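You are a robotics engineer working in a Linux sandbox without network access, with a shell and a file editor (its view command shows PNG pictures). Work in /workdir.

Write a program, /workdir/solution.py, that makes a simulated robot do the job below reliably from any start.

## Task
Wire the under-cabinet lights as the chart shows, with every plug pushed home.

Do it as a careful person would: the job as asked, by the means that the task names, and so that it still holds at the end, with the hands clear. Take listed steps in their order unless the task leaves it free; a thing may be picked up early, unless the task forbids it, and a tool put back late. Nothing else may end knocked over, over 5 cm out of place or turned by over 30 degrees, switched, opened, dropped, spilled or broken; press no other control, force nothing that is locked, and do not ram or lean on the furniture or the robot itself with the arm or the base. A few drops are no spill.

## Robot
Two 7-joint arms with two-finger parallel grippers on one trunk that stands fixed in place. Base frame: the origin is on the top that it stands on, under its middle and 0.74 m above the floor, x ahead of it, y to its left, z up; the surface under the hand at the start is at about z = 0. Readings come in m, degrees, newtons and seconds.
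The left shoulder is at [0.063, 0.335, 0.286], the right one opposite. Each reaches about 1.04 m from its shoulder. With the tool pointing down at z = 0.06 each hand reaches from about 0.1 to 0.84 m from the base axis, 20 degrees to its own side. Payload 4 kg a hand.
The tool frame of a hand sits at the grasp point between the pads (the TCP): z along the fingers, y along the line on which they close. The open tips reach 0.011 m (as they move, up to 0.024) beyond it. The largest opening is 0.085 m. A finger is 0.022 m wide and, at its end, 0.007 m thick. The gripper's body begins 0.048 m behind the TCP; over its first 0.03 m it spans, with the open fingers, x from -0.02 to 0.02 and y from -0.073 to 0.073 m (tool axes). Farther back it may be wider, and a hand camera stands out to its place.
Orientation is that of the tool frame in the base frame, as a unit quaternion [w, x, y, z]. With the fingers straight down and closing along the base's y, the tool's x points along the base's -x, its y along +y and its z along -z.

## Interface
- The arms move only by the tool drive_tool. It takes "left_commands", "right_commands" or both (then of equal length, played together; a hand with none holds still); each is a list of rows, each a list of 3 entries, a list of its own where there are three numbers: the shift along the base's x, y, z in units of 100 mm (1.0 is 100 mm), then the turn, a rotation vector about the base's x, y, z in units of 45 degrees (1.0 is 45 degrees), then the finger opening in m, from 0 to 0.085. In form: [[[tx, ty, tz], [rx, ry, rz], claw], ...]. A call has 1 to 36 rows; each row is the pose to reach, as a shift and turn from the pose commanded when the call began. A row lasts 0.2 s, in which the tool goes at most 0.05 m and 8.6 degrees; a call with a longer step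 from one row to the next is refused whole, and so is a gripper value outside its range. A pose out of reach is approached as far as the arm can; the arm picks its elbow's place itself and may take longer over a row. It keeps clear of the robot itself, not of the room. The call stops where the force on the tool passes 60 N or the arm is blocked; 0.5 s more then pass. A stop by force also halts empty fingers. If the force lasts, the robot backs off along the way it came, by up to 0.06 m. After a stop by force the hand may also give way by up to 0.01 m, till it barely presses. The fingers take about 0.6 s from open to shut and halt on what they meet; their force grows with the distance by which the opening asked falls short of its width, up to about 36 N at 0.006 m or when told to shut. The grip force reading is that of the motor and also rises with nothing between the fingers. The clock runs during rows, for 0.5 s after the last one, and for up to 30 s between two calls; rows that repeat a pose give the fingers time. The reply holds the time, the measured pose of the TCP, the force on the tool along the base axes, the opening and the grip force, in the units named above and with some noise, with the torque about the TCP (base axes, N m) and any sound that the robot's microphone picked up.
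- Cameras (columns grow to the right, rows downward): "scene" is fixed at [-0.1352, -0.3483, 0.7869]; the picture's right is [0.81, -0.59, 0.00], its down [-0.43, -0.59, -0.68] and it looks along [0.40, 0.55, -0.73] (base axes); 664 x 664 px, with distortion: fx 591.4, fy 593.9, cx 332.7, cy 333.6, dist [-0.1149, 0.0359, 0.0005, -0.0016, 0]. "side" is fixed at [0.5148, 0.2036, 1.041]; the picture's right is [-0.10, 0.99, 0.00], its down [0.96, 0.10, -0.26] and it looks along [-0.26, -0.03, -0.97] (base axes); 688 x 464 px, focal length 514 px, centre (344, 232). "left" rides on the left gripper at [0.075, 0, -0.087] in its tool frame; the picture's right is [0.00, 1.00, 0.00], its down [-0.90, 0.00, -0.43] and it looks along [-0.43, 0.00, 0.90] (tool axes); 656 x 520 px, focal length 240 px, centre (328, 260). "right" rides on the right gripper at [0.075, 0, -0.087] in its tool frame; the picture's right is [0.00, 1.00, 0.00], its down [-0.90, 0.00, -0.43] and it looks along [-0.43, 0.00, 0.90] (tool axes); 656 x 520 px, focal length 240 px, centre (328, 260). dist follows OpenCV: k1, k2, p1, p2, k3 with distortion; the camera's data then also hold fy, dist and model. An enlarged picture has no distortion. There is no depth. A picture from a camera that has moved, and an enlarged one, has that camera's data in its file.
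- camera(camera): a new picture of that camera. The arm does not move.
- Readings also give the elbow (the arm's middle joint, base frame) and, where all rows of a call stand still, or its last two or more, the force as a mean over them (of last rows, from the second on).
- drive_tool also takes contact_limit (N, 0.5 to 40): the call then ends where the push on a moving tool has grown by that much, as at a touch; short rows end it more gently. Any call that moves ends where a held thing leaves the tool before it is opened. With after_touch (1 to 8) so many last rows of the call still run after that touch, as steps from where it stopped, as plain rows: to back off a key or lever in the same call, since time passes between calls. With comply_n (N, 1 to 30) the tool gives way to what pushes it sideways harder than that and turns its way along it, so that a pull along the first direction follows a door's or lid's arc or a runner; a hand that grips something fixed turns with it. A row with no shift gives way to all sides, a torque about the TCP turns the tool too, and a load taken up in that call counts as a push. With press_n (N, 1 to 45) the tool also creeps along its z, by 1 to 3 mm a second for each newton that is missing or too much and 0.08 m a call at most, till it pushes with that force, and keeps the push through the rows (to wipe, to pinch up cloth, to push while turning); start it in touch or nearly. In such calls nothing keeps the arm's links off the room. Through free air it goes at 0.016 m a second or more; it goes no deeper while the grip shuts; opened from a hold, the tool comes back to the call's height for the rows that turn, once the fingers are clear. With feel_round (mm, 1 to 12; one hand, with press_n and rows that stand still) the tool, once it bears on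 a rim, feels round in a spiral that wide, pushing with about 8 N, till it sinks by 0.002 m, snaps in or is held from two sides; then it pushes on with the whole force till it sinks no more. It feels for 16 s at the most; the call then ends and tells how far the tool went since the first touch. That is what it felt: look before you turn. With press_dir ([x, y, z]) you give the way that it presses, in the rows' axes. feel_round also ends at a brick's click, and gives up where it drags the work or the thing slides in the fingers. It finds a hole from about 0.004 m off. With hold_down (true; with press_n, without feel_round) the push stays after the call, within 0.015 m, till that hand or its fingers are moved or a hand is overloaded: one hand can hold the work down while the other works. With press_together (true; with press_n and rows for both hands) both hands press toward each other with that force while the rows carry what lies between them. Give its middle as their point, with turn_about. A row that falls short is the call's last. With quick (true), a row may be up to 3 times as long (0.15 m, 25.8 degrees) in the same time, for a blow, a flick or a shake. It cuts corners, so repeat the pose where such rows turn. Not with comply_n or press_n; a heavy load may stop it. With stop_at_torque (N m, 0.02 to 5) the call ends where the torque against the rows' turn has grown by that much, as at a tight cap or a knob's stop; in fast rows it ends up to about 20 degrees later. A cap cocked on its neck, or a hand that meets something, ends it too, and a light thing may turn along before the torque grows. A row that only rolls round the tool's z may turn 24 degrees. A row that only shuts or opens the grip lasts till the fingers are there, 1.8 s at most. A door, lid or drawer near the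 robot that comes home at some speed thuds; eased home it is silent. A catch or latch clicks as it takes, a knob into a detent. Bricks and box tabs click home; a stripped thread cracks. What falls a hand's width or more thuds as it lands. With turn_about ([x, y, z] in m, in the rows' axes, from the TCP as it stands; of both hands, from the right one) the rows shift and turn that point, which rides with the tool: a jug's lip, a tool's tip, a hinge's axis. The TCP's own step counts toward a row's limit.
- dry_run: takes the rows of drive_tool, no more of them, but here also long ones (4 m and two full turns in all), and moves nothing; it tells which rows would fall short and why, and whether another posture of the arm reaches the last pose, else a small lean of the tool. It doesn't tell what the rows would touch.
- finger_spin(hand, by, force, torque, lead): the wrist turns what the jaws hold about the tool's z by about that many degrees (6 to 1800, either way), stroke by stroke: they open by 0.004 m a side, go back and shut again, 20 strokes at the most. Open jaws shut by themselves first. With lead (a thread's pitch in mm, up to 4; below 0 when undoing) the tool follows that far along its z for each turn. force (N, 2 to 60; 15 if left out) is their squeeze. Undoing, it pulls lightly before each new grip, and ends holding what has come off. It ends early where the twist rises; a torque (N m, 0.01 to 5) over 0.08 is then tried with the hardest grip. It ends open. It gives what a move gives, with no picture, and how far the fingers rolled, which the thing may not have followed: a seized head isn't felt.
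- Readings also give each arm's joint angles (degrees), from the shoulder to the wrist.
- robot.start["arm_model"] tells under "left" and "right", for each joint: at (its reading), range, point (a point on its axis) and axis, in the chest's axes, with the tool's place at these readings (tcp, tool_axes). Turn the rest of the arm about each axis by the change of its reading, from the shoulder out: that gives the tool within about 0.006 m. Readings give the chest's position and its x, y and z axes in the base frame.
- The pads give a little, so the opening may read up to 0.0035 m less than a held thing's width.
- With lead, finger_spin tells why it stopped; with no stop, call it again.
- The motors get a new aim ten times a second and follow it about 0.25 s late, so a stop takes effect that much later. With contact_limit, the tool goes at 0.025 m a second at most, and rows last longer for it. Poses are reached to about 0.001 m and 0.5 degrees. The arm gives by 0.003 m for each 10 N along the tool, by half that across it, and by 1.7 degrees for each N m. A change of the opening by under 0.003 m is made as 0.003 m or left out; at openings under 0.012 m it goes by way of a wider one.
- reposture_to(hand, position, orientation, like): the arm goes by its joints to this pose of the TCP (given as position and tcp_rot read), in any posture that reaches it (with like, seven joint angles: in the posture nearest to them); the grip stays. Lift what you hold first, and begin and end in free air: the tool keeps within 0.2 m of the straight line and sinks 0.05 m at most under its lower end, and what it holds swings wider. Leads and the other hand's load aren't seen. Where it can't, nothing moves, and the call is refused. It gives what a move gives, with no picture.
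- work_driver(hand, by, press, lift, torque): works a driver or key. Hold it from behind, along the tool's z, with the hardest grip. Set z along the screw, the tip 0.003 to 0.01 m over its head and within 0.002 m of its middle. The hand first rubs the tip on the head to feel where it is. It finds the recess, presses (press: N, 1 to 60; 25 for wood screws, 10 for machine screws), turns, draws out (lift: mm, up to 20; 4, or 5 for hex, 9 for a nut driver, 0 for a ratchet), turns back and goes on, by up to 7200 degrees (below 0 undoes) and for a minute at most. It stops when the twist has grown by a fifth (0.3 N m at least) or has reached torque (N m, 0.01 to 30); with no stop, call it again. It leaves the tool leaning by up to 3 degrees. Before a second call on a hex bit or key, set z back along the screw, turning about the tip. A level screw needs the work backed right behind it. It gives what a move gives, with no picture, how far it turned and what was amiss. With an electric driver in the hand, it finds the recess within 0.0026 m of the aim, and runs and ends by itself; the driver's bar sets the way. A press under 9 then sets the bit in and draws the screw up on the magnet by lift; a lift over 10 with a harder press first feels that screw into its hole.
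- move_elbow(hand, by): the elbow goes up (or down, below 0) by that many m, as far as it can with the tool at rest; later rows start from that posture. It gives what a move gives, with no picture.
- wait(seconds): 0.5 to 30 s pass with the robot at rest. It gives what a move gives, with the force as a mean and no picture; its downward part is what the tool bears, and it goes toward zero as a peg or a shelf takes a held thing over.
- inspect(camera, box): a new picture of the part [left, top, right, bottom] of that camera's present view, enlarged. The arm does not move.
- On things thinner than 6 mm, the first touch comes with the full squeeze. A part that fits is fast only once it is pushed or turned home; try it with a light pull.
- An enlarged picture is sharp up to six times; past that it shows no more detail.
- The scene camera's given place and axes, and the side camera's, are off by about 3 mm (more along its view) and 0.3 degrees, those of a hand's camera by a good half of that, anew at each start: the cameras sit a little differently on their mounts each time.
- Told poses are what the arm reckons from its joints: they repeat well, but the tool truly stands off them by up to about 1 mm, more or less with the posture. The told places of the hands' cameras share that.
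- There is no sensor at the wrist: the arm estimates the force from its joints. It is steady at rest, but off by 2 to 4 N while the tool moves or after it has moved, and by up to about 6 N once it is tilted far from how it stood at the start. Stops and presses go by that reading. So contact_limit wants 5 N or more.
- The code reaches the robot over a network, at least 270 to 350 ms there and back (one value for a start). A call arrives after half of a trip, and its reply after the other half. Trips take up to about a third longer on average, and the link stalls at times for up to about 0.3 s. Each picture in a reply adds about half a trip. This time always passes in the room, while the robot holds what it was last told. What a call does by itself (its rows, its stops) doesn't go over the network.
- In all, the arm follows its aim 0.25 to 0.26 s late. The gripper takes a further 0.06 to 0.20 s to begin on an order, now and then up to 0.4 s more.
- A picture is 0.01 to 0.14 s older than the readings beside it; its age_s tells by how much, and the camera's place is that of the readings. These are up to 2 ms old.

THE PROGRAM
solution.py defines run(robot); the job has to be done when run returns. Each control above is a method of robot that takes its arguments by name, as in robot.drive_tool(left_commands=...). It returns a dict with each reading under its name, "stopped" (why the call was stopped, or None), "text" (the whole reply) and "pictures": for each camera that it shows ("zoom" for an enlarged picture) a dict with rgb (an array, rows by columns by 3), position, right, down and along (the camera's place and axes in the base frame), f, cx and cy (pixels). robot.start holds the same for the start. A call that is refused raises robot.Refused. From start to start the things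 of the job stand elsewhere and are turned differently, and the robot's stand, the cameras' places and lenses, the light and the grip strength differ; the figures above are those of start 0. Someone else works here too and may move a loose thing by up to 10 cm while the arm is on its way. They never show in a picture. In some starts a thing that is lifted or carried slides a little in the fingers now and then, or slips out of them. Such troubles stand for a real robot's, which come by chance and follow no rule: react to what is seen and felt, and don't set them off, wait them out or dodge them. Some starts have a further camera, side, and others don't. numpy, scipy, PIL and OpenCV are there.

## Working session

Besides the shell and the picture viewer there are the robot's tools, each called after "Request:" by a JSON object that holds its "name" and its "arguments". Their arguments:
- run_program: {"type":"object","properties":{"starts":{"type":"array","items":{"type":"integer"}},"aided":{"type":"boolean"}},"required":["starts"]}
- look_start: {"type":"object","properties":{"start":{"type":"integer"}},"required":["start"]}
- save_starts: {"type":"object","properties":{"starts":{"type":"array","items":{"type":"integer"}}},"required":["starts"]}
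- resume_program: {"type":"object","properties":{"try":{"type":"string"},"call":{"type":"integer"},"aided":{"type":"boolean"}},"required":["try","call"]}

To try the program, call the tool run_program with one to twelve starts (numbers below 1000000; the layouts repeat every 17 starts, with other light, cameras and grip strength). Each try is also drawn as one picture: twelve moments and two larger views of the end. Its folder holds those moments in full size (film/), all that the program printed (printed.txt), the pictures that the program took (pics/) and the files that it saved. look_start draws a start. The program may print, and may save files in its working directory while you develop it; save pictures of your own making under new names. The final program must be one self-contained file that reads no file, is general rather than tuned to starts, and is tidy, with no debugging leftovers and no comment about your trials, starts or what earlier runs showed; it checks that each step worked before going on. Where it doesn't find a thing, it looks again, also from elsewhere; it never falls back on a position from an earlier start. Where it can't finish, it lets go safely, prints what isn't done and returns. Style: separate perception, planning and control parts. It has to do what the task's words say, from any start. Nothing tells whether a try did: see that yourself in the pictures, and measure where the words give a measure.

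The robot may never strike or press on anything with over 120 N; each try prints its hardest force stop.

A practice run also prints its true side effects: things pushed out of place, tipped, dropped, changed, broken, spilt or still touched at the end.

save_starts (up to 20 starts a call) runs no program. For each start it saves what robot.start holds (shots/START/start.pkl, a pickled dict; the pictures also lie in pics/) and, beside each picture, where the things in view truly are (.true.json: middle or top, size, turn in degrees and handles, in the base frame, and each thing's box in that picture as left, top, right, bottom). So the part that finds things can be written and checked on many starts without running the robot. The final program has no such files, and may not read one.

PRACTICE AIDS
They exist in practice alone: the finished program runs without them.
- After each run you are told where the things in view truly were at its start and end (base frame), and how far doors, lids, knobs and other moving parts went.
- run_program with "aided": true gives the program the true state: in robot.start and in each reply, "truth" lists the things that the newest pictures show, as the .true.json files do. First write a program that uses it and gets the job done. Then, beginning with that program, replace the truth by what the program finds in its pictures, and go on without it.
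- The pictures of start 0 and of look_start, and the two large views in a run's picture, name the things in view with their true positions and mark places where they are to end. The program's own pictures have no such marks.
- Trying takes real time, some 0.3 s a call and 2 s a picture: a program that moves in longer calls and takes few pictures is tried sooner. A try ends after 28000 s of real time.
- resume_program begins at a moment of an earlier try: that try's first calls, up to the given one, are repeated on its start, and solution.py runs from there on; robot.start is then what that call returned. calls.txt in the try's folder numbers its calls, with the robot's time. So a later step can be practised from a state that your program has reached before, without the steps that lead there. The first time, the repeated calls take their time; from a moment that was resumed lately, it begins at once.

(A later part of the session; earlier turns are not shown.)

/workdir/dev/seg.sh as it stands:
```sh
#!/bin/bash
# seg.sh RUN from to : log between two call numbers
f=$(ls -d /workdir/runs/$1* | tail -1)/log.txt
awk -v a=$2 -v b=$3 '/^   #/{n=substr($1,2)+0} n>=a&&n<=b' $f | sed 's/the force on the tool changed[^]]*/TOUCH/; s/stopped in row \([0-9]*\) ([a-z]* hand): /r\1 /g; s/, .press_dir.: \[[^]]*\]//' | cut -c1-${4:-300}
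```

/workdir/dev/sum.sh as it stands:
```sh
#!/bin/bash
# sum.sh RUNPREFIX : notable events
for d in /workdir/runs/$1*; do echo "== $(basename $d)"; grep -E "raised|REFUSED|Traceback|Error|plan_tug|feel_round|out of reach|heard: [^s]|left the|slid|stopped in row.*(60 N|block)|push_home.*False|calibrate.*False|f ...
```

Request:
{"name": "run_program", "arguments": {"starts": [1701,1710,1704,1711], "aided": true}}

```text
start 1701: the program ran to its end; ended at 518 s after 232 calls; force stops 0; side effects: none; picture: runs/012_start1701/film.png
truly, at the start (base frame, m): black link lead middle [0.268, 0.231, 0.002]; black plug middle [0.379, 0.243, 0.006], turned -99.0 degrees; black plug middle [0.37, 0.187, 0.006], turned -99.0 degrees; black link lead middle [0.21, 0.085, 0.002]; black plug middle [0.318, 0.112, 0.006], turned -90.0 degrees; black plug middle [0.318, 0.056, 0.006], turned -91.0 degrees; white link lead middle [0.262, -0.046, 0.002]; white plug middle [0.373, -0.053, 0.006], turned -108.0 degrees; white plug middle [0.355, -0.106, 0.006], turned -108.0 degrees; white link lead middle [0.179, -0.161, 0.002]; white plug middle [0.287, -0.132, 0.006], turned -89.0 degrees; white plug middle [0.287, -0.188, 0.006], turned -89.0 degrees; white link lead middle [0.206, -0.334, 0.002]; white plug middle [0.312, -0.368, 0.006], turned -122.0 degrees; white plug middle [0.283, -0.415, 0.006], turned -122.0 degrees; wiring chart middle [0.672, 0.017, 0.133], turned -89.0 degrees
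truly, at the end (base frame, m): black link lead middle [0.316, 0.233, 0.014]; black plug middle [0.424, 0.27, 0.031], turned -90.0 degrees; black plug middle [0.424, 0.189, 0.031], turned -90.0 degrees; black link lead middle [0.318, 0.067, 0.01]; black plug middle [0.424, 0.151, 0.031], turned -90.0 degrees; black plug middle [0.424, -0.033, 0.031], turned -90.0 degrees; white link lead middle [0.318, -0.054, 0.012]; white plug middle [0.424, 0.055, 0.031], turned -90.0 degrees; white plug middle [0.424, -0.147, 0.031], turned -91.0 degrees; white link lead middle [0.318, -0.169, 0.014]; white plug middle [0.424, -0.071, 0.031], turned -90.0 degrees; white plug middle [0.423, -0.25, 0.031], turned -91.0 degrees; white link lead middle [0.324, -0.24, 0.013]; white plug middle [0.424, -0.109, 0.031], turned -90.0 degrees; white plug middle [0.424, -0.365, 0.031], turned -91.0 degrees

start 1710: the program ran to its end; ended at 993 s after 486 calls; force stops 0; side effects: none; picture: runs/012_start1710/film.png
truly, at the start (base frame, m): black link lead middle [0.35, -0.152, 0.002]; black plug middle [0.283, -0.063, 0.006], turned 23.0 degrees; black plug middle [0.334, -0.041, 0.006], turned 23.0 degrees; black link lead middle [0.533, -0.125, 0.003]; black plug middle [0.443, -0.057, 0.006], turned 44.0 degrees; black plug middle [0.488, -0.023, 0.006], turned 34.0 degrees; white link lead middle [0.533, -0.114, 0.004]; white plug middle [0.552, -0.004, 0.006], turned -28.0 degrees; white plug middle [0.604, -0.027, 0.006], turned -25.0 degrees; white link lead middle [0.656, -0.189, 0.002]; white plug middle [0.635, -0.079, 0.006], turned -3.0 degrees; white plug middle [0.691, -0.083, 0.006], turned -3.0 degrees; white link lead middle [0.836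, -0.198, 0.002]; white plug middle [0.864, -0.09, 0.006], turned -30.0 degrees; white plug middle [0.913, -0.117, 0.006], turned -30.0 degrees; wiring chart middle [0.572, 0.329, 0.133], turned -1.0 degrees
truly, at the end (base frame, m): black link lead middle [0.323, -0.034, 0.013]; black plug middle [0.28, 0.073, 0.031], turned 0.0 degrees; black plug middle [0.361, 0.074, 0.031], turned 0.0 degrees; black link lead middle [0.488, -0.032, 0.012]; black plug middle [0.399, 0.073, 0.031], turned 1.0 degrees; black plug middle [0.583, 0.073, 0.031], turned -1.0 degrees; white link lead middle [0.597, -0.032, 0.013]; white plug middle [0.495, 0.074, 0.031], turned 1.0 degrees; white plug middle [0.697, 0.074, 0.031], turned -1.0 degrees; white link lead middle [0.713, -0.033, 0.014]; white plug middle [0.621, 0.074, 0.031], turned 1.0 degrees; white plug middle [0.8, 0.074, 0.031], turned -1.0 degrees; white link lead middle [0.581, -0.089, 0.012]; white plug middle [0.659, 0.072, 0.031], turned -1.0 degrees; white plug middle [0.672, -0.204, 0.006], turned -113.0 degrees; wiring chart middle [0.572, 0.329, 0.133], turned -1.0 degrees
Not done: the white lead from CONTROLLER 2 to PANTRY.

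start 1704: the program ran to its end; ended at 486 s after 231 calls; force stops 0; side effects: none; picture: runs/012_start1704/film.png
truly, at the start (base frame, m): black link lead middle [0.19, 0.287, 0.002]; black plug middle [0.301, 0.281, 0.006], turned -108.0 degrees; black plug middle [0.284, 0.228, 0.006], turned -108.0 degrees; black link lead middle [0.198, 0.124, 0.004]; black plug middle [0.306, 0.148, 0.006], turned -90.0 degrees; black plug middle [0.307, 0.095, 0.006], turned -94.0 degrees; white link lead middle [0.209, 0.026, 0.002]; white plug middle [0.32, 0.021, 0.006], turned -106.0 degrees; white plug middle [0.305, -0.033, 0.006], turned -106.0 degrees; white link lead middle [0.182, -0.258, 0.003]; white plug middle [0.256, -0.173, 0.006], turned -59.0 degrees; white plug middle [0.286, -0.222, 0.006], turned -56.0 degrees; white link lead middle [0.21, -0.349, 0.003]; white plug middle [0.312, -0.393, 0.006], turned -127.0 degrees; white plug middle [0.278, -0.437, 0.006], turned -127.0 degrees; wiring chart middle [0.618, 0.047, 0.133], turned -90.0 degrees
truly, at the end (base frame, m): black link lead middle [0.266, 0.227, 0.013]; black plug middle [0.373, 0.27, 0.031], turned -90.0 degrees; black plug middle [0.374, 0.189, 0.031], turned -90.0 degrees; black link lead middle [0.268, 0.047, 0.013]; black plug middle [0.374, 0.151, 0.031], turned -89.0 degrees; black plug middle [0.373, -0.033, 0.031], turned -90.0 degrees; white link lead middle [0.269, -0.031, 0.011]; white plug middle [0.374, 0.055, 0.031], turned -90.0 degrees; white plug middle [0.373, -0.147, 0.031], turned -90.0 degrees; white link lead middle [0.272, -0.131, 0.012]; white plug middle [0.374, -0.071, 0.031], turned -90.0 degrees; white plug middle [0.373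, -0.25, 0.031], turned -91.0 degrees; white link lead middle [0.284, -0.236, 0.018]; white plug middle [0.374, -0.109, 0.031], turned -90.0 degrees; white plug middle [0.374, -0.365, 0.031], turned -90.0 degrees

start 1711: the program ran to its end; ended at 498 s after 238 calls; force stops 0; side effects: none; picture: runs/012_start1711/film.png
truly, at the start (base frame, m): black link lead middle [0.279, -0.168, 0.002]; black plug middle [0.266, -0.057, 0.006], turned -8.0 degrees; black plug middle [0.322, -0.065, 0.006], turned -8.0 degrees; black link lead middle [0.412, -0.117, 0.002]; black plug middle [0.417, -0.006, 0.006], turned -17.0 degrees; black plug middle [0.47, -0.023, 0.006], turned -17.0 degrees; white link lead middle [0.604, -0.082, 0.003]; white plug middle [0.607, 0.021, 0.006], turned -4.0 degrees; white plug middle [0.663, 0.017, 0.006], turned -4.0 degrees; white link lead middle [0.659, -0.15, 0.003]; white plug middle [0.682, -0.041, 0.006], turned -26.0 degrees; white plug middle [0.732, -0.066, 0.006], turned -26.0 degrees; white link lead middle [0.929, -0.214, 0.002]; white plug middle [0.884, -0.112, 0.006], turned 9.0 degrees; white plug middle [0.94, -0.103, 0.006], turned 9.0 degrees; wiring chart middle [0.558, 0.321, 0.133], turned 1.0 degrees
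truly, at the end (base frame, m): black link lead middle [0.324, -0.034, 0.013]; black plug middle [0.28, 0.074, 0.031], turned 0.0 degrees; black plug middle [0.361, 0.074, 0.031], turned 0.0 degrees; black link lead middle [0.487, -0.033, 0.012]; black plug middle [0.399, 0.074, 0.031], turned 0.0 degrees; black plug middle [0.583, 0.073, 0.031], turned -1.0 degrees; white link lead middle [0.586, -0.03, 0.014]; white plug middle [0.495, 0.073, 0.031], turned 0.0 degrees; white plug middle [0.697, 0.073, 0.031], turned -1.0 degrees; white link lead middle [0.706, -0.032, 0.013]; white plug middle [0.621, 0.073, 0.031], turned 0.0 degrees; white plug middle [0.8, 0.074, 0.031], turned -1.0 degrees; white link lead middle [0.78, -0.026, 0.016]; white plug middle [0.659, 0.074, 0.031], turned 0.0 degrees; white plug middle [0.915, 0.074, 0.031], turned 0.0 degrees; wiring chart middle [0.558, 0.321, 0.133], turned 1.0 degrees
```

```bash
cd /workdir; sed -i 's/|out of reach|/|out of reach|/' dev/sum.sh; dev/sum.sh 012 200 | cut -c1-200 | awk '{k=$0; gsub(/[-0-9. ]+/,"",k); c[k]++; if (c[k]<=4 || /^==/ || /^snaps/) print}' | head -70
```

```text
== 012_start1701
   #19 t35.2 r 5  [ 0.3936 -0.0874  0.0817] [26.  -1.   0.4] F [3.5, 0.9, 1.3] w 0.0853 j7 175.3 ['right hand out of reach, approached as far as the arm can: row 4 (row 4: joint 3, 7 at its end (1 is 
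read_chart [1.8s] NOTE unread
plan_tug [0.1s] w[ 0.288 -0.12 ]h6 right at [ 0.2474 -0.1248  0.0018] h170 pitch 20 open 0.016 shift [-0.07  0.    0.  ] cost 1.5
snaps: 14 24 14 14 14 14 14 24 14 24  min certainty: 7 7 25 
== 012_start1704
plug_in raised Setback('the plug did not arrive')
inspect_sockets [0.1s] empty ['CONTROLLER 3'] of 1 NOTE
snaps: 24 24 24 24 14 14 24 14 24 24  min certainty: 27 27 36 
== 012_start1710
read_chart [1.9s] NOTE unread
push_home [0.0s] False
inspect_sockets [0.0s] empty [] of 1 NOTE
   #207 t423.6 r 5  [ 0.8638 -0.1132  0.0629] [-1.2 -0.2 29.4] F [0.3, 0.9, 0.6] w 0.0187 j7 -175.6 ['right hand out of reach, approached as far as the arm can: row 3 (row 3: joint 7 at its end (1 is 
take raised Setback('the fingers did not get the plug')
   #212 t437.0 r 20  [ 0.8536 -0.1094  0.1025] [ 0.3 -0.4 27.4] F [0.4, 1.0, 0.0] w 0.085 j7 -175.5 ['right hand out of reach, approached as far as the arm can: row 18 (row 18: joint 7 at its end (1 i
rest_pose [0.0s] NOTE rest
   #214 t442.9 r 12  [ 0.8421 -0.117   0.103 ] [-1.6  0.  25.9] F [0.3, 0.8, 1.2] w 0.085 j7 -175.7 ['right hand out of reach, approached as far as the arm can: row 10 (row 10: joint 7 at its end (1 i
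rest_pose [0.0s] NOTE rest
travel raised Setback('the right hand found no way to [ 0.86 -0.11  0.08]')
take raised Setback('the right hand found no way to [ 0.86 -0.11  0.08]')
plan_tug [0.1s] w[ 0.9   -0.113]h-2 right at [ 0.8412 -0.1265  0.0018] h224 pitch -20 open 0.016 shift [-0.2318 -0.0621  0.    ] cost 5.2
plan_tug [0.1s] w[ 0.67  -0.174]h-8 right at [ 0.6277 -0.1688  0.0018] h196 pitch 0 open 0.016 shift [-0.0483 -0.0129  0.    ] cost 2.5
plan_step [0.0s] NOTE no step; 0 options
plan_step [0.0s] NOTE no step; 0 options
plan_tug [0.1s] w[ 0.626 -0.18 ]h-14 right at [ 0.5855 -0.1712  0.0018] h184 pitch 0 open 0.016 shift [-0.0483 -0.0129  0.    ] cost 2.8
plan_step [0.0s] NOTE no step; 0 options
plan_step [0.0s] NOTE no step; 0 options
inspect_sockets [0.2s] empty [] of 9 NOTE
inspect_sockets [0.2s] empty [] of 9 NOTE
inspect_sockets [0.2s] empty [] of 9 NOTE
snaps: 14 24 24 45 24 14 24 24 14  min certainty: 25 25 25 
== 012_start1711
read_chart [1.9s] NOTE unread
snaps: 24 24 45 14 24 24 14 24 24 24  min certainty: 26 26 26 
```

```bash
cd /workdir; dev/seg.sh 012_start1710 196 300 260 | grep -v "^   #.*pic" | grep -v '^   #.*[0-9] *$' | cut -c1-260 | head -70
```

```text
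   #197 t402.3 r 1 {'contact_limit': 7} [0.6592 0.0475 0.0569] [89.7 -0.3 28.4] F [-0.7, -1.2, 2.4] w 0.0121 j7 -126.4 ["r1 TOUCH]
   #198 t405.1 r 10 {'press_n': 14} [0.6596 0.0517 0.0564] [89.6 -0.1 27.8] F [-3.7, -10.8, 3.6] w 0.0121 j7 -126.7 ['heard: snap']
enter [0.0s] True at [ 1.0859 -0.864  -0.8593]
push_home [0.0s] True
survey [1.4s] y=-0.20 w[ 0.901 -0.113]h-1>CONTROLLER 2 c116
finger_room [0.0s] w[ 0.901 -0.113]h-1 0.002 err [ 0.94    1.0265 -0.1198] dh 0.2
plan_transfer [0.0s] right w[ 0.901 -0.113]h-1 -> PANTRY pitch 30 roll 0 seat -39 cost 10.5 sure 116
finger_room [0.0s] w[ 0.899 -0.113]h-1 0.002 err [-0.6851  0.5306 -0.0127] dh -0.3
   #207 t423.6 r 5  [ 0.8638 -0.1132  0.0629] [-1.2 -0.2 29.4] F [0.3, 0.9, 0.6] w 0.0187 j7 -175.6 ['right hand out of reach, approached as far as the arm can: row 3 (row 3: joint 7 at its end (1 is at the shoulder); short by 0.01 m and 0.0 degrees)']
take raised Setback('the fingers did not get the plug')
survey [1.5s] y=-0.20 w[ 0.9   -0.113]h-1>CONTROLLER 2 c149
finger_room [0.0s] w[ 0.9   -0.113]h-1 0.002 err [-0.0943  1.2125 -0.2236] dh -0.4
plan_transfer [0.0s] right w[ 0.9   -0.113]h-1 -> PANTRY pitch 30 roll 0 seat -39 cost 14.0 sure 149
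   #212 t437.0 r 20  [ 0.8536 -0.1094  0.1025] [ 0.3 -0.4 27.4] F [0.4, 1.0, 0.0] w 0.085 j7 -175.5 ['right hand out of reach, approached as far as the arm can: row 18 (row 18: joint 7 at its end (1 is at the shoulder); short by 0.005 m and 1.0 degrees)']
rest_pose [0.0s] NOTE rest
   #214 t442.9 r 12  [ 0.8421 -0.117   0.103 ] [-1.6  0.  25.9] F [0.3, 0.8, 1.2] w 0.085 j7 -175.7 ['right hand out of reach, approached as far as the arm can: row 10 (row 10: joint 7 at its end (1 is at the shoulder); short by 0.016 m and 1.0 degrees)']
rest_pose [0.0s] NOTE rest
travel raised Setback('the right hand found no way to [ 0.86 -0.11  0.08]')
take raised Setback('the right hand found no way to [ 0.86 -0.11  0.08]')
survey [1.3s] y=-0.20 w[ 0.9   -0.113]h-2>CONTROLLER 2 c149
finger_room [0.0s] w[ 0.9   -0.113]h-2 0.002 err [ 0.0444  1.2606 -0.1581] dh -0.7
plan_transfer [0.0s] none
plan_tug [0.1s] w[ 0.9   -0.113]h-2 right at [ 0.8412 -0.1265  0.0018] h224 pitch -20 open 0.016 shift [-0.2318 -0.0621  0.    ] cost 5.2
survey [1.4s] y=-0.20 w[ 0.67  -0.174]h-8>CONTROLLER 2 c116
finger_room [0.0s] w[ 0.67  -0.174]h-8 0.002 err [-0.2484  0.4513 -0.1462] dh -0.2
plan_transfer [0.0s] none
plan_tug [0.1s] w[ 0.67  -0.174]h-8 right at [ 0.6277 -0.1688  0.0018] h196 pitch 0 open 0.016 shift [-0.0483 -0.0129  0.    ] cost 2.5
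   #238 t501.6 r 1 {'contact_limit': 6} [ 0.6279 -0.1687  0.0239] [-164.1   -0.1    0.1] F [0.4, 0.8, 1.6] w 0.0156 j7 38.8 ["r1 TOUCH]
survey [1.3s] y=-0.20 w[ 0.625 -0.18 ]h-13>None c68
plan_transfer [0.0s] none
plan_step [0.0s] NOTE no step; 0 options
survey [1.3s] y=-0.36 w[ 0.625 -0.18 ]h-13>None c95
plan_transfer [0.0s] none
plan_step [0.0s] NOTE no step; 0 options
survey [1.4s] y=-0.04 w[ 0.626 -0.18 ]h-14>CONTROLLER 2 c85
finger_room [0.0s] w[ 0.626 -0.18 ]h-14 0.002 err [ 0.7352  0.9963 -0.1174] dh -0.6
plan_transfer [0.0s] none
plan_tug [0.1s] w[ 0.626 -0.18 ]h-14 right at [ 0.5855 -0.1712  0.0018] h184 pitch 0 open 0.016 shift [-0.0483 -0.0129  0.    ] cost 2.8
   #257 t536.2 r 1 {'contact_limit': 6} [ 0.5856 -0.1704  0.024 ] [-175.6    0.    -0. ] F [0.2, 1.4, 1.2] w 0.0164 j7 27.8 ["r1 TOUCH]
survey [1.4s] y=-0.20 w[ 0.581 -0.192]h-27>None c68
plan_transfer [0.0s] none
plan_step [0.0s] NOTE no step; 0 options
survey [1.3s] y=-0.36 w[ 0.581 -0.192]h-26>None c94
plan_transfer [0.0s] none
plan_step [0.0s] NOTE no step; 0 options
survey [1.5s] y=-0.04 w[ 0.583 -0.192]h-27>CONTROLLER 2 c85
finger_room [0.0s] w[ 0.583 -0.192]h-27 0.002 err [ 1.0003  0.2216 -0.1781] dh -0.5
plan_transfer [0.0s] none
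plan_tug [0.1s] w[ 0.583 -0.192]h-27 right at [ 0.5447 -0.1744  0.0018] h172 pitch 0 open 0.016 shift [0.15 0.   0.  ] cost 3.1
   #276 t570.4 r 1 {'contact_limit': 6} [ 0.5449 -0.1716  0.0238] [172.1  -0.   -0.1] F [0.4, 2.4, 2.1] w 0.0164 j7 19.0 ["r1 TOUCH]
inspect_sockets [0.2s] empty [] of 9 NOTE
survey [1.3s] y=-0.20 w[ 0.735 -0.183]h-19>CONTROLLER 2 c118
finger_room [0.0s] w[ 0.735 -0.183]h-19 0.002 err [-0.0982  1.0763 -0.1619] dh -0.3
plan_transfer [0.0s] none
plan_tug [0.1s] w[ 0.735 -0.183]h-19 right at [ 0.6948 -0.1706  0.0018] h179 pitch 0 open 0.016 shift [-0.0483 -0.0129  0.    ] cost 2.3
   #297 t613.2 r 1 {'contact_limit': 6} [ 0.6954 -0.1696  0.0238] [178.9   0.1   0.1] F [0.7, 1.3, 1.5] w 0.0164 j7 7.8 ["r1 TOUCH]
```

View /workdir/runs/012_start1710/film.png

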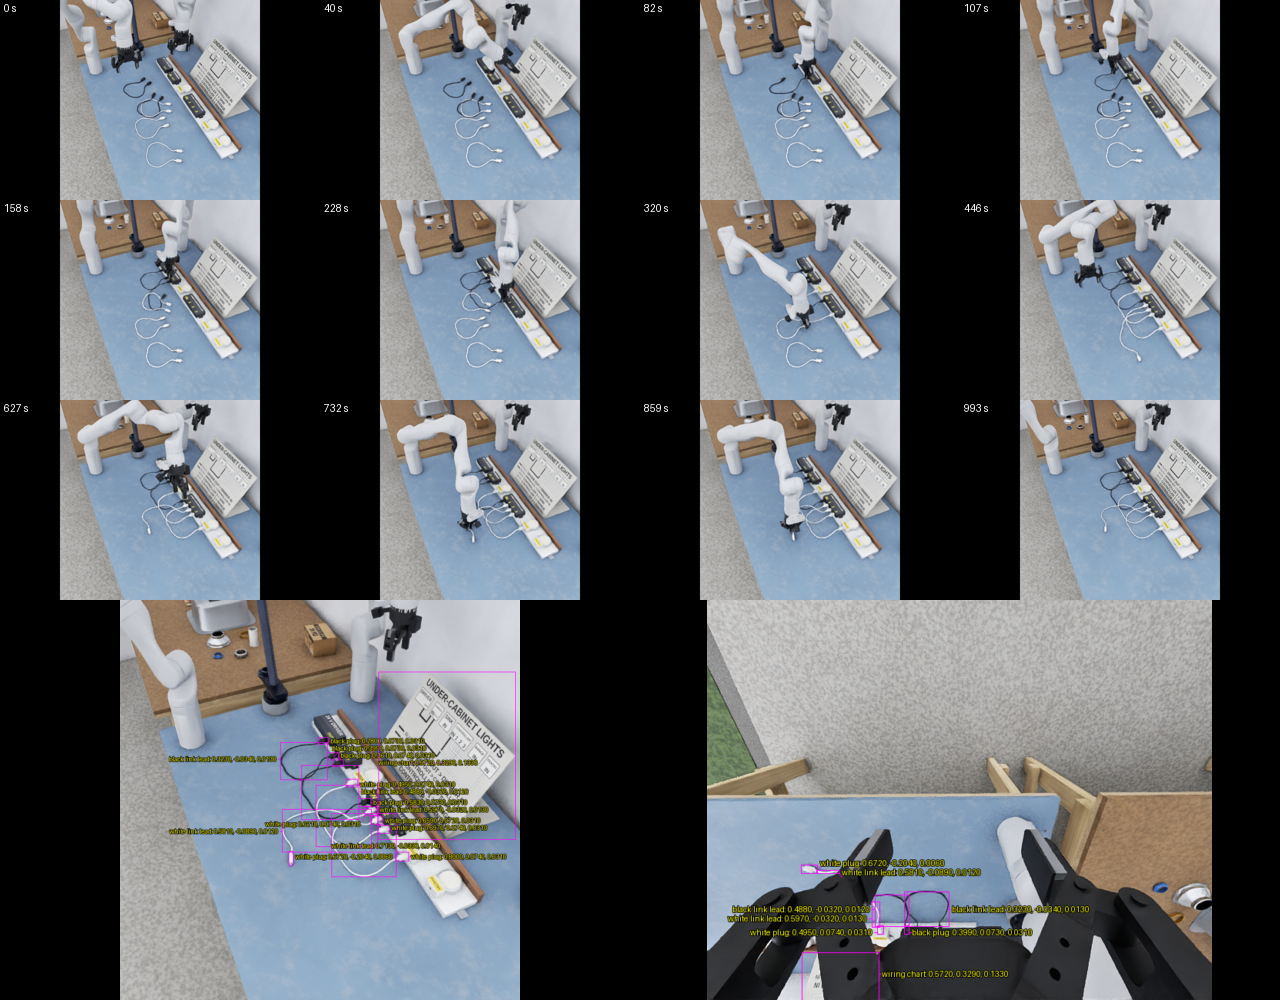

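```bash
cd /workdir; wc -l src/* dev/*.py dev/*.sh
```

```text
    42 src/00_head.py
   151 src/10_geometry.py
   149 src/20_board.py
   162 src/30_plug.py
   322 src/40_leads.py
    89 src/50_chart.py
   448 src/60_plan.py
   175 src/70_hand.py
   290 src/80_job.py
    30 dev/b0.py
    39 dev/b1.py
    14 dev/e1.py
    26 dev/e2.py
    38 dev/e3.py
    24 dev/e4.py
    24 dev/e5.py
    43 dev/explib.py
    47 dev/explib2.py
    63 dev/hooks.py
    25 dev/k0.py
    10 dev/lib.py
    13 dev/lint.py
    16 dev/mont.py
     9 dev/pics.py
    38 dev/replay.py
     8 dev/show.py
    24 dev/spies.py
    11 dev/t_board.py
    13 dev/t_c0.py
    25 dev/t_c1.py
    16 dev/t_c2.py
     8 dev/t_c3.py
    16 dev/t_c4.py
    20 dev/t_crop.py
    10 dev/t_h2.py
     9 dev/t_h3.py
    16 dev/t_held.py
    22 dev/t_plan.py
    37 dev/t_survey.py
    35 dev/util.py
     7 dev/build.sh
     4 dev/seg.sh
     3 dev/sum.sh
  2571 total
```

```bash
cd /workdir; cat src/00_head.py src/10_geometry.py src/20_board.py
```

```text
"""Wire the under-cabinet lights as the chart shows, with every plug pushed home.

The file has four parts: geometry, perception, planning and control.
Lengths are in metres and angles in degrees unless a name says otherwise.
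"""
import itertools
import re
from dataclasses import dataclass, field, replace

import cv2
import numpy as np
from scipy import ndimage
from scipy.spatial.transform import Rotation

# The board, in its own axes: x into the sockets, y to the left, z up from the
# table, with the origin under the controller's IN socket.
SOCKETS = {
    "DRIVER OUT": 0.3035, "DIMMER IN": 0.2225, "DIMMER OUT": 0.1845, "SINK": 0.088,
    "CONTROLLER IN": 0.0, "CONTROLLER 1": -0.038, "CONTROLLER 2": -0.076,
    "CONTROLLER 3": -0.114, "RANGE": -0.217, "PANTRY": -0.332,
}
SOCKET_HEIGHT = 0.032
SOCKET_RADIUS = 0.0033
LABEL_DEPTH, LABEL_HEIGHT = 0.013, 0.046
BOARD_FRONT, BOARD_BACK, BOARD_LEFT, BOARD_RIGHT = -0.011, 0.10, 0.43, -0.41
BOARD_TOP = 0.018
CHART_FOOT, CHART_SLOPE = 0.15, (0.175, 0.0, 0.265)  # the chart leans back, behind the board

# A plug, in its own axes: x along the pin, with the origin where the pin leaves the body.
PIN_LENGTH, PIN_RADIUS = 0.010, 0.00275
BODY_LENGTH, BODY_HALF = 0.026, 0.006
SLEEVE_LENGTH, SLEEVE_RADII = 0.009, (0.0036, 0.0024)
PLUG_TAIL = BODY_LENGTH + SLEEVE_LENGTH
CORD_RADIUS, CORD_LENGTH = 0.0018, 0.406

# The gripper, in tool axes.
FINGER_REACH, FINGER_HALF_WIDTH, FINGER_THICKNESS = 0.024, 0.011, 0.007
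FULLY_OPEN, PLUG_OPENING = 0.085, 0.019
LOW_TIPS, HIGH_TIPS = 0.002, 0.0048  # over the table; the high ones pass over a cord
FINGERS_IN_VIEW = 0.14  # slope in a hand camera's picture below which the open fingers begin


# =============================================================================
# Geometry
# =============================================================================

UP = np.array([0.0, 0.0, 1.0])
FINGERS_DOWN = np.diag([-1.0, 1.0, -1.0])


def wrap(angle):
    return (angle + 180.0) % 360.0 - 180.0


def unit(vector):
    return vector / np.maximum(np.linalg.norm(vector, axis=-1, keepdims=True), 1e-12)


def turn(heading=0.0, roll=0.0, pitch=0.0):
    """Axes that head so, are rolled about that heading, and then raise their x by pitch."""
    return Rotation.from_euler("ZXY", [heading, roll, -pitch], degrees=True).as_matrix()


def turn_angles(axes):
    heading, roll, dip = Rotation.from_matrix(axes).as_euler("ZXY", degrees=True)
    return np.array([heading, roll, -dip])


@dataclass(frozen=True)
class Frame:
    """A place and three axes (the columns of `axes`)."""
    origin: np.ndarray
    axes: np.ndarray

    def __matmul__(self, other):
        return Frame(self.point(other.origin), self.axes @ other.axes)

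    def inverse(self):
        return Frame(-self.origin @ self.axes, self.axes.T)

    def point(self, local):
        return self.origin + np.asarray(local, float) @ self.axes.T

    def local(self, point):
        return (np.asarray(point, float) - self.origin) @ self.axes

    def shifted(self, shift):
        return Frame(self.origin + shift, self.axes)

    def at_height(self, height):
        return Frame(np.array([self.origin[0], self.origin[1], height]), self.axes)

    def nudged(self, step):
        """This frame moved by step[:3] and turned by step[3:] (radians), in its own axes."""
        return self @ Frame(np.asarray(step[:3], float), Rotation.from_rotvec(step[3:]).as_matrix())

    @property
    def heading(self):
        return np.degrees(np.arctan2(self.axes[1, 0], self.axes[0, 0]))


def frame(origin, heading=0.0, roll=0.0, pitch=0.0):
    return Frame(np.array(origin, float), turn(heading, roll, pitch))


def tool_frame(origin, heading=0.0, roll=0.0, pitch=0.0):
    """A tool pose: fingers down, the camera behind, leaning forward by pitch."""
    return Frame(np.array(origin, float), turn(heading, roll, pitch) @ FINGERS_DOWN)


def tool_angles(pose):
    return turn_angles(pose.axes @ FINGERS_DOWN)


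def angle_between(first, second):
    return np.degrees(Rotation.from_matrix(first.axes.T @ second.axes).magnitude())


def interpolate(start, end, step, spin=0.0, turn_step=8.0):
    """Tool poses from start (left out) to end; spin adds whole turns about the vertical."""
    angles = tool_angles(start)
    change = wrap(tool_angles(end) - angles) + [spin, 0.0, 0.0]
    shift = end.origin - start.origin
    count = int(max(1, np.ceil(np.linalg.norm(shift) / step), np.ceil(np.abs(change).sum() / turn_step)))
    return [tool_frame(start.origin + shift * share, *(angles + change * share))
            for share in np.arange(1, count + 1) / count]


def approach(start, end, step=0.02):
    """Tool poses that lead straight to the end and rest there."""
    return [*interpolate(start, end, step), end]


@dataclass(frozen=True)
class View:
    """A picture with its camera (axes: right, down, along). Pixel centres are whole numbers."""
    rgb: np.ndarray
    camera: Frame
    focal: np.ndarray
    centre: np.ndarray
    distortion: tuple = ()

    @staticmethod
    def of(picture):
        axes = np.column_stack([picture["right"], picture["down"], picture["along"]])
        camera = Frame(np.array(picture["position"], float), Rotation.from_matrix(axes).as_matrix())
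        return View(np.asarray(picture["rgb"]), camera,
                    np.array([picture["f"], picture.get("fy", picture["f"])], float),
                    np.array([picture["cx"], picture["cy"]], float) - 0.5,
                    tuple(picture.get("dist", ())))

    @property
    def size(self):
        return np.array(self.rgb.shape[1::-1])

    def project(self, points):
        local = self.camera.local(points)
        flat = local[..., :2] / np.maximum(local[..., 2:], 1e-4)
        if any(self.distortion):
            k1, k2, p1, p2, k3 = self.distortion[:5]
            x, y = np.clip(flat[..., 0], -1.2, 1.2), np.clip(flat[..., 1], -1.2, 1.2)
            r2 = x * x + y * y
            gain = 1 + r2 * (k1 + r2 * (k2 + r2 * k3))
            flat = np.stack([x * gain + 2 * p1 * x * y + p2 * (r2 + 2 * x * x),
                             y * gain + p1 * (r2 + 2 * y * y) + 2 * p2 * x * y], axis=-1)
        return flat * self.focal + self.centre

    def shows(self, pixels, margin=0.0):
        return np.all((pixels >= margin) & (pixels <= self.size - 1 - margin), axis=-1)

    def sample(self, points):
        """The colours at a grid of points in space, and which of them lie in the picture."""
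        pixels = np.clip(self.project(points), -9999, 9999).astype(np.float32)
        colours = cv2.remap(self.rgb, pixels[..., 0], pixels[..., 1], cv2.INTER_LINEAR)
        return colours.astype(np.float32), self.shows(pixels, 1.0)


def plane_grid(origin, across, down, columns, rows):
    """Points origin + column * across + row * down, as an array of rows by columns by 3."""
    column, row = np.meshgrid(np.arange(columns), np.arange(rows))
    return origin + column[..., None] * across + row[..., None] * down


def robust_fit(misses_of, values, soft, rounds=6):
    """Makes both the misses and the values small; misses far beyond `soft` hardly count."""
    for _ in range(rounds):
        misses = misses_of(values)
        slopes = np.column_stack([(misses_of(values + step) - misses) / 1e-4 for step in 1e-4 * np.eye(len(values))])
        weighted = slopes.T / (1 + (misses / soft) ** 2)
        values = values - np.linalg.solve(weighted @ slopes + np.eye(len(values)), weighted @ misses + values)
    return values


# =============================================================================
# Perception: the board and its sockets
# =============================================================================

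def socket_place(name):
    return np.array([0.0, SOCKETS[name], SOCKET_HEIGHT])


def board_evidence(views, corner, cell, shape):
    """Maps, seen from above, of yellow print, dark housings and the brown rail."""
    grid = plane_grid(np.array([*corner, LABEL_HEIGHT]), np.array([cell / 2, 0, 0]),
                      np.array([0, cell / 2, 0]), 2 * shape[1], 2 * shape[0])
    total, count = np.zeros((*shape, 3), np.float32), np.zeros((*shape, 1), np.float32)
    for view in views:
        colours, seen = view.sample(grid)
        red, green, blue = np.moveaxis(colours, -1, 0)
        low, high = np.minimum(red, green), np.maximum(red, green)
        yellow = (low - blue) / (low + 20) - 1.5 * np.maximum((high - low) / (high + 20) - 0.08, 0)
        yellow = np.clip((yellow - 0.12) / 0.2, 0, 1) * (low > 90)
        dark = colours.max(axis=-1) < 115
        brown = (red > 1.15 * green) & (green > blue)
        layers = np.dstack([yellow, dark, brown]).astype(np.float32) * seen[..., None]
        layers = cv2.resize(cv2.GaussianBlur(layers, (0, 0), 0.01 / cell), shape[::-1], interpolation=cv2.INTER_AREA)
        wide = cv2.GaussianBlur(layers, (0, 0), 0.025 / cell)
        total += np.minimum(np.maximum(layers - 0.7 * wide, 0) / np.float32([0.2, 0.4, 0.4]), 1)
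        count += seen[::2, ::2, None]
    return total / np.sqrt(np.maximum(count, 1))


def find_board(views):
    """The board's pose to about a centimetre, from its labels, housings and rail, or None."""
    corner, cell, shape = np.array([-0.2, -1.1]), 0.004, (550, 400)
    evidence = board_evidence(views, corner, cell, shape)
    marks = [(0, LABEL_DEPTH, y, 1.0) for y in SOCKETS.values()]
    marks += [(1, 0.03, y, 0.4) for y in (0.39, 0.34, 0.205, -0.02, -0.095)]
    marks += [(2, BOARD_BACK, y, 0.4) for y in np.linspace(-0.35, 0.38, 6)]
    layer, depth, side, weight = np.array(marks).T
    layer, places = layer.astype(int), np.column_stack([depth, side])
    pad = 130
    padded = np.pad(np.moveaxis(evidence, -1, 0), ((0, 0), (pad, pad), (pad, pad)))
    best = (0.0, None)
    for heading in np.arange(-180, 180, 1.5):
        steps = np.round(places @ turn(heading)[:2, :2].T / cell).astype(int) + pad
        score = sum(w * padded[k, row:row + shape[0], column:column + shape[1]]
                    for k, w, (column, row) in zip(layer, weight.astype(np.float32), steps))
        row, column = np.unravel_index(score.argmax(), shape)
        if score[row, column] > best[0]:
            best = (score[row, column], np.array([*(corner + cell * np.array([column, row])), heading]))
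    if best[1] is None:
        return None

    def labels_at(pose):
        cells = (pose[:2] + places[layer == 0] @ turn(pose[2])[:2, :2].T - corner) / cell - 0.25
        return ndimage.map_coordinates(evidence[..., 0], cells.T[::-1], order=1)

    offsets = itertools.product(np.linspace(-0.006, 0.006, 7), np.linspace(-0.006, 0.006, 7), np.linspace(-2, 2, 9))
    pose = max((best[1] + offset for offset in offsets), key=lambda pose: labels_at(pose).sum())
    if np.sum(labels_at(pose) > 0.25) < 7:
        return None
    return frame([pose[0], pose[1], 0.0], pose[2])


def find_socket(view, board, name, search):
    """Where an empty socket (a dark disc in a bright ring) shows in the picture, or None."""
    cell, margin = 1e-4, 42
    half = int(search / cell) + margin
    across, down = -board.axes[:, 1] * cell, -UP * cell
    corner = board.point(socket_place(name)) - half * (across + down)
    colours, seen = view.sample(plane_grid(corner, across, down, 2 * half + 1, 2 * half + 1))
    grey = cv2.GaussianBlur(colours.mean(axis=-1), (0, 0), 1.0)
    radius = np.hypot(*np.mgrid[-margin:margin + 1, -margin:margin + 1]) * cell
    hole = radius < SOCKET_RADIUS - 0.0005
    ring = (radius > SOCKET_RADIUS + 0.0001) & (radius < SOCKET_RADIUS + 0.0006)
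    pattern = (ring / ring.sum() - hole / hole.sum()).astype(np.float32)
    score = cv2.matchTemplate(np.log(grey + 15), pattern, cv2.TM_CCORR)
    score[~ndimage.minimum_filter(seen, 2 * margin + 1)[margin:-margin, margin:-margin]] = 0
    if score.max() < 0.25:
        return None
    centre = np.array(np.unravel_index(score.argmax(), score.shape)[::-1], float) + margin
    angles = np.linspace(0, 2 * np.pi, 48, endpoint=False)
    spokes = np.column_stack([np.cos(angles), np.sin(angles)])
    steps = SOCKET_RADIUS / cell + np.arange(-9, 9, 0.25)
    terms = np.column_stack([spokes, np.ones(len(angles))])
    for _ in range(3):
        cells = centre + spokes[:, None] * steps[:, None]
        rise = np.gradient(ndimage.map_coordinates(grey, [cells[..., 1], cells[..., 0]], order=1), axis=1)
        weights = np.maximum(rise - 0.5 * rise.max(axis=1, keepdims=True), 0) + 1e-9
        rim = weights @ steps / weights.sum(axis=1)
        good = np.ones(len(rim), bool)
        for limit in (3.0, 2.0, 1.5):
            circle = np.linalg.lstsq(terms[good], rim[good], rcond=None)[0]
            good = np.abs(rim - terms @ circle) < limit
            if good.sum() < 8:
                return None
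        centre += circle[:2]
    if good.mean() < 0.7 or abs(circle[2] * cell - SOCKET_RADIUS) > 0.0005:
        return None
    return view.project(corner + centre[0] * across + centre[1] * down)


class Calibration:
    """How a hand's camera truly sits on its mount, and where that arm finds the board.

    Both are fitted to all the sockets that the camera has seen so far.
    """
    SPREAD = np.array([0.002] * 3 + [0.003] * 3 + [0.01, 0.01, 1.0])

    def __init__(self, board):
        self.rough_board = board
        self.values = np.zeros(9)
        self.sightings = []

    @property
    def board(self):
        return self._board(self.values)

    def _board(self, values):
        return self.rough_board @ frame([values[6], values[7], 0.0], values[8])

    def corrected(self, view):
        return replace(view, camera=view.camera.nudged(self.values[:6]))

    def add(self, told_view, name, pixel):
        ray = (pixel - told_view.centre) / told_view.focal
        self.sightings.append((told_view.camera, socket_place(name), ray))

    def _misses(self, values):
        board, misses = self._board(values), []
        for camera, place, ray in self.sightings:
            local = camera.nudged(values[:6]).local(board.point(place))
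            misses.append(local[:2] - ray * local[2])
        return np.array(misses)

    def solve(self):
        """Fits anew, and tells how many sightings agree with the fit."""
        if not self.sightings:
            return 0
        for soft in (30.0, 3.0):
            self.values = self.SPREAD * robust_fit(lambda scaled: self._misses(scaled * self.SPREAD).ravel() / 0.0002,
                                                   self.values / self.SPREAD, soft, rounds=3)
        return int(np.sum(np.linalg.norm(self._misses(self.values), axis=1) < 0.001))


def nearest_on_ray(view, pixel, point):
    """The point of a pixel's ray that lies nearest to the given point."""
    ray = unit(view.camera.axes @ np.append((pixel - view.centre) / view.focal, 1.0))
    return view.camera.origin + ray * np.dot(point - view.camera.origin, ray)
```

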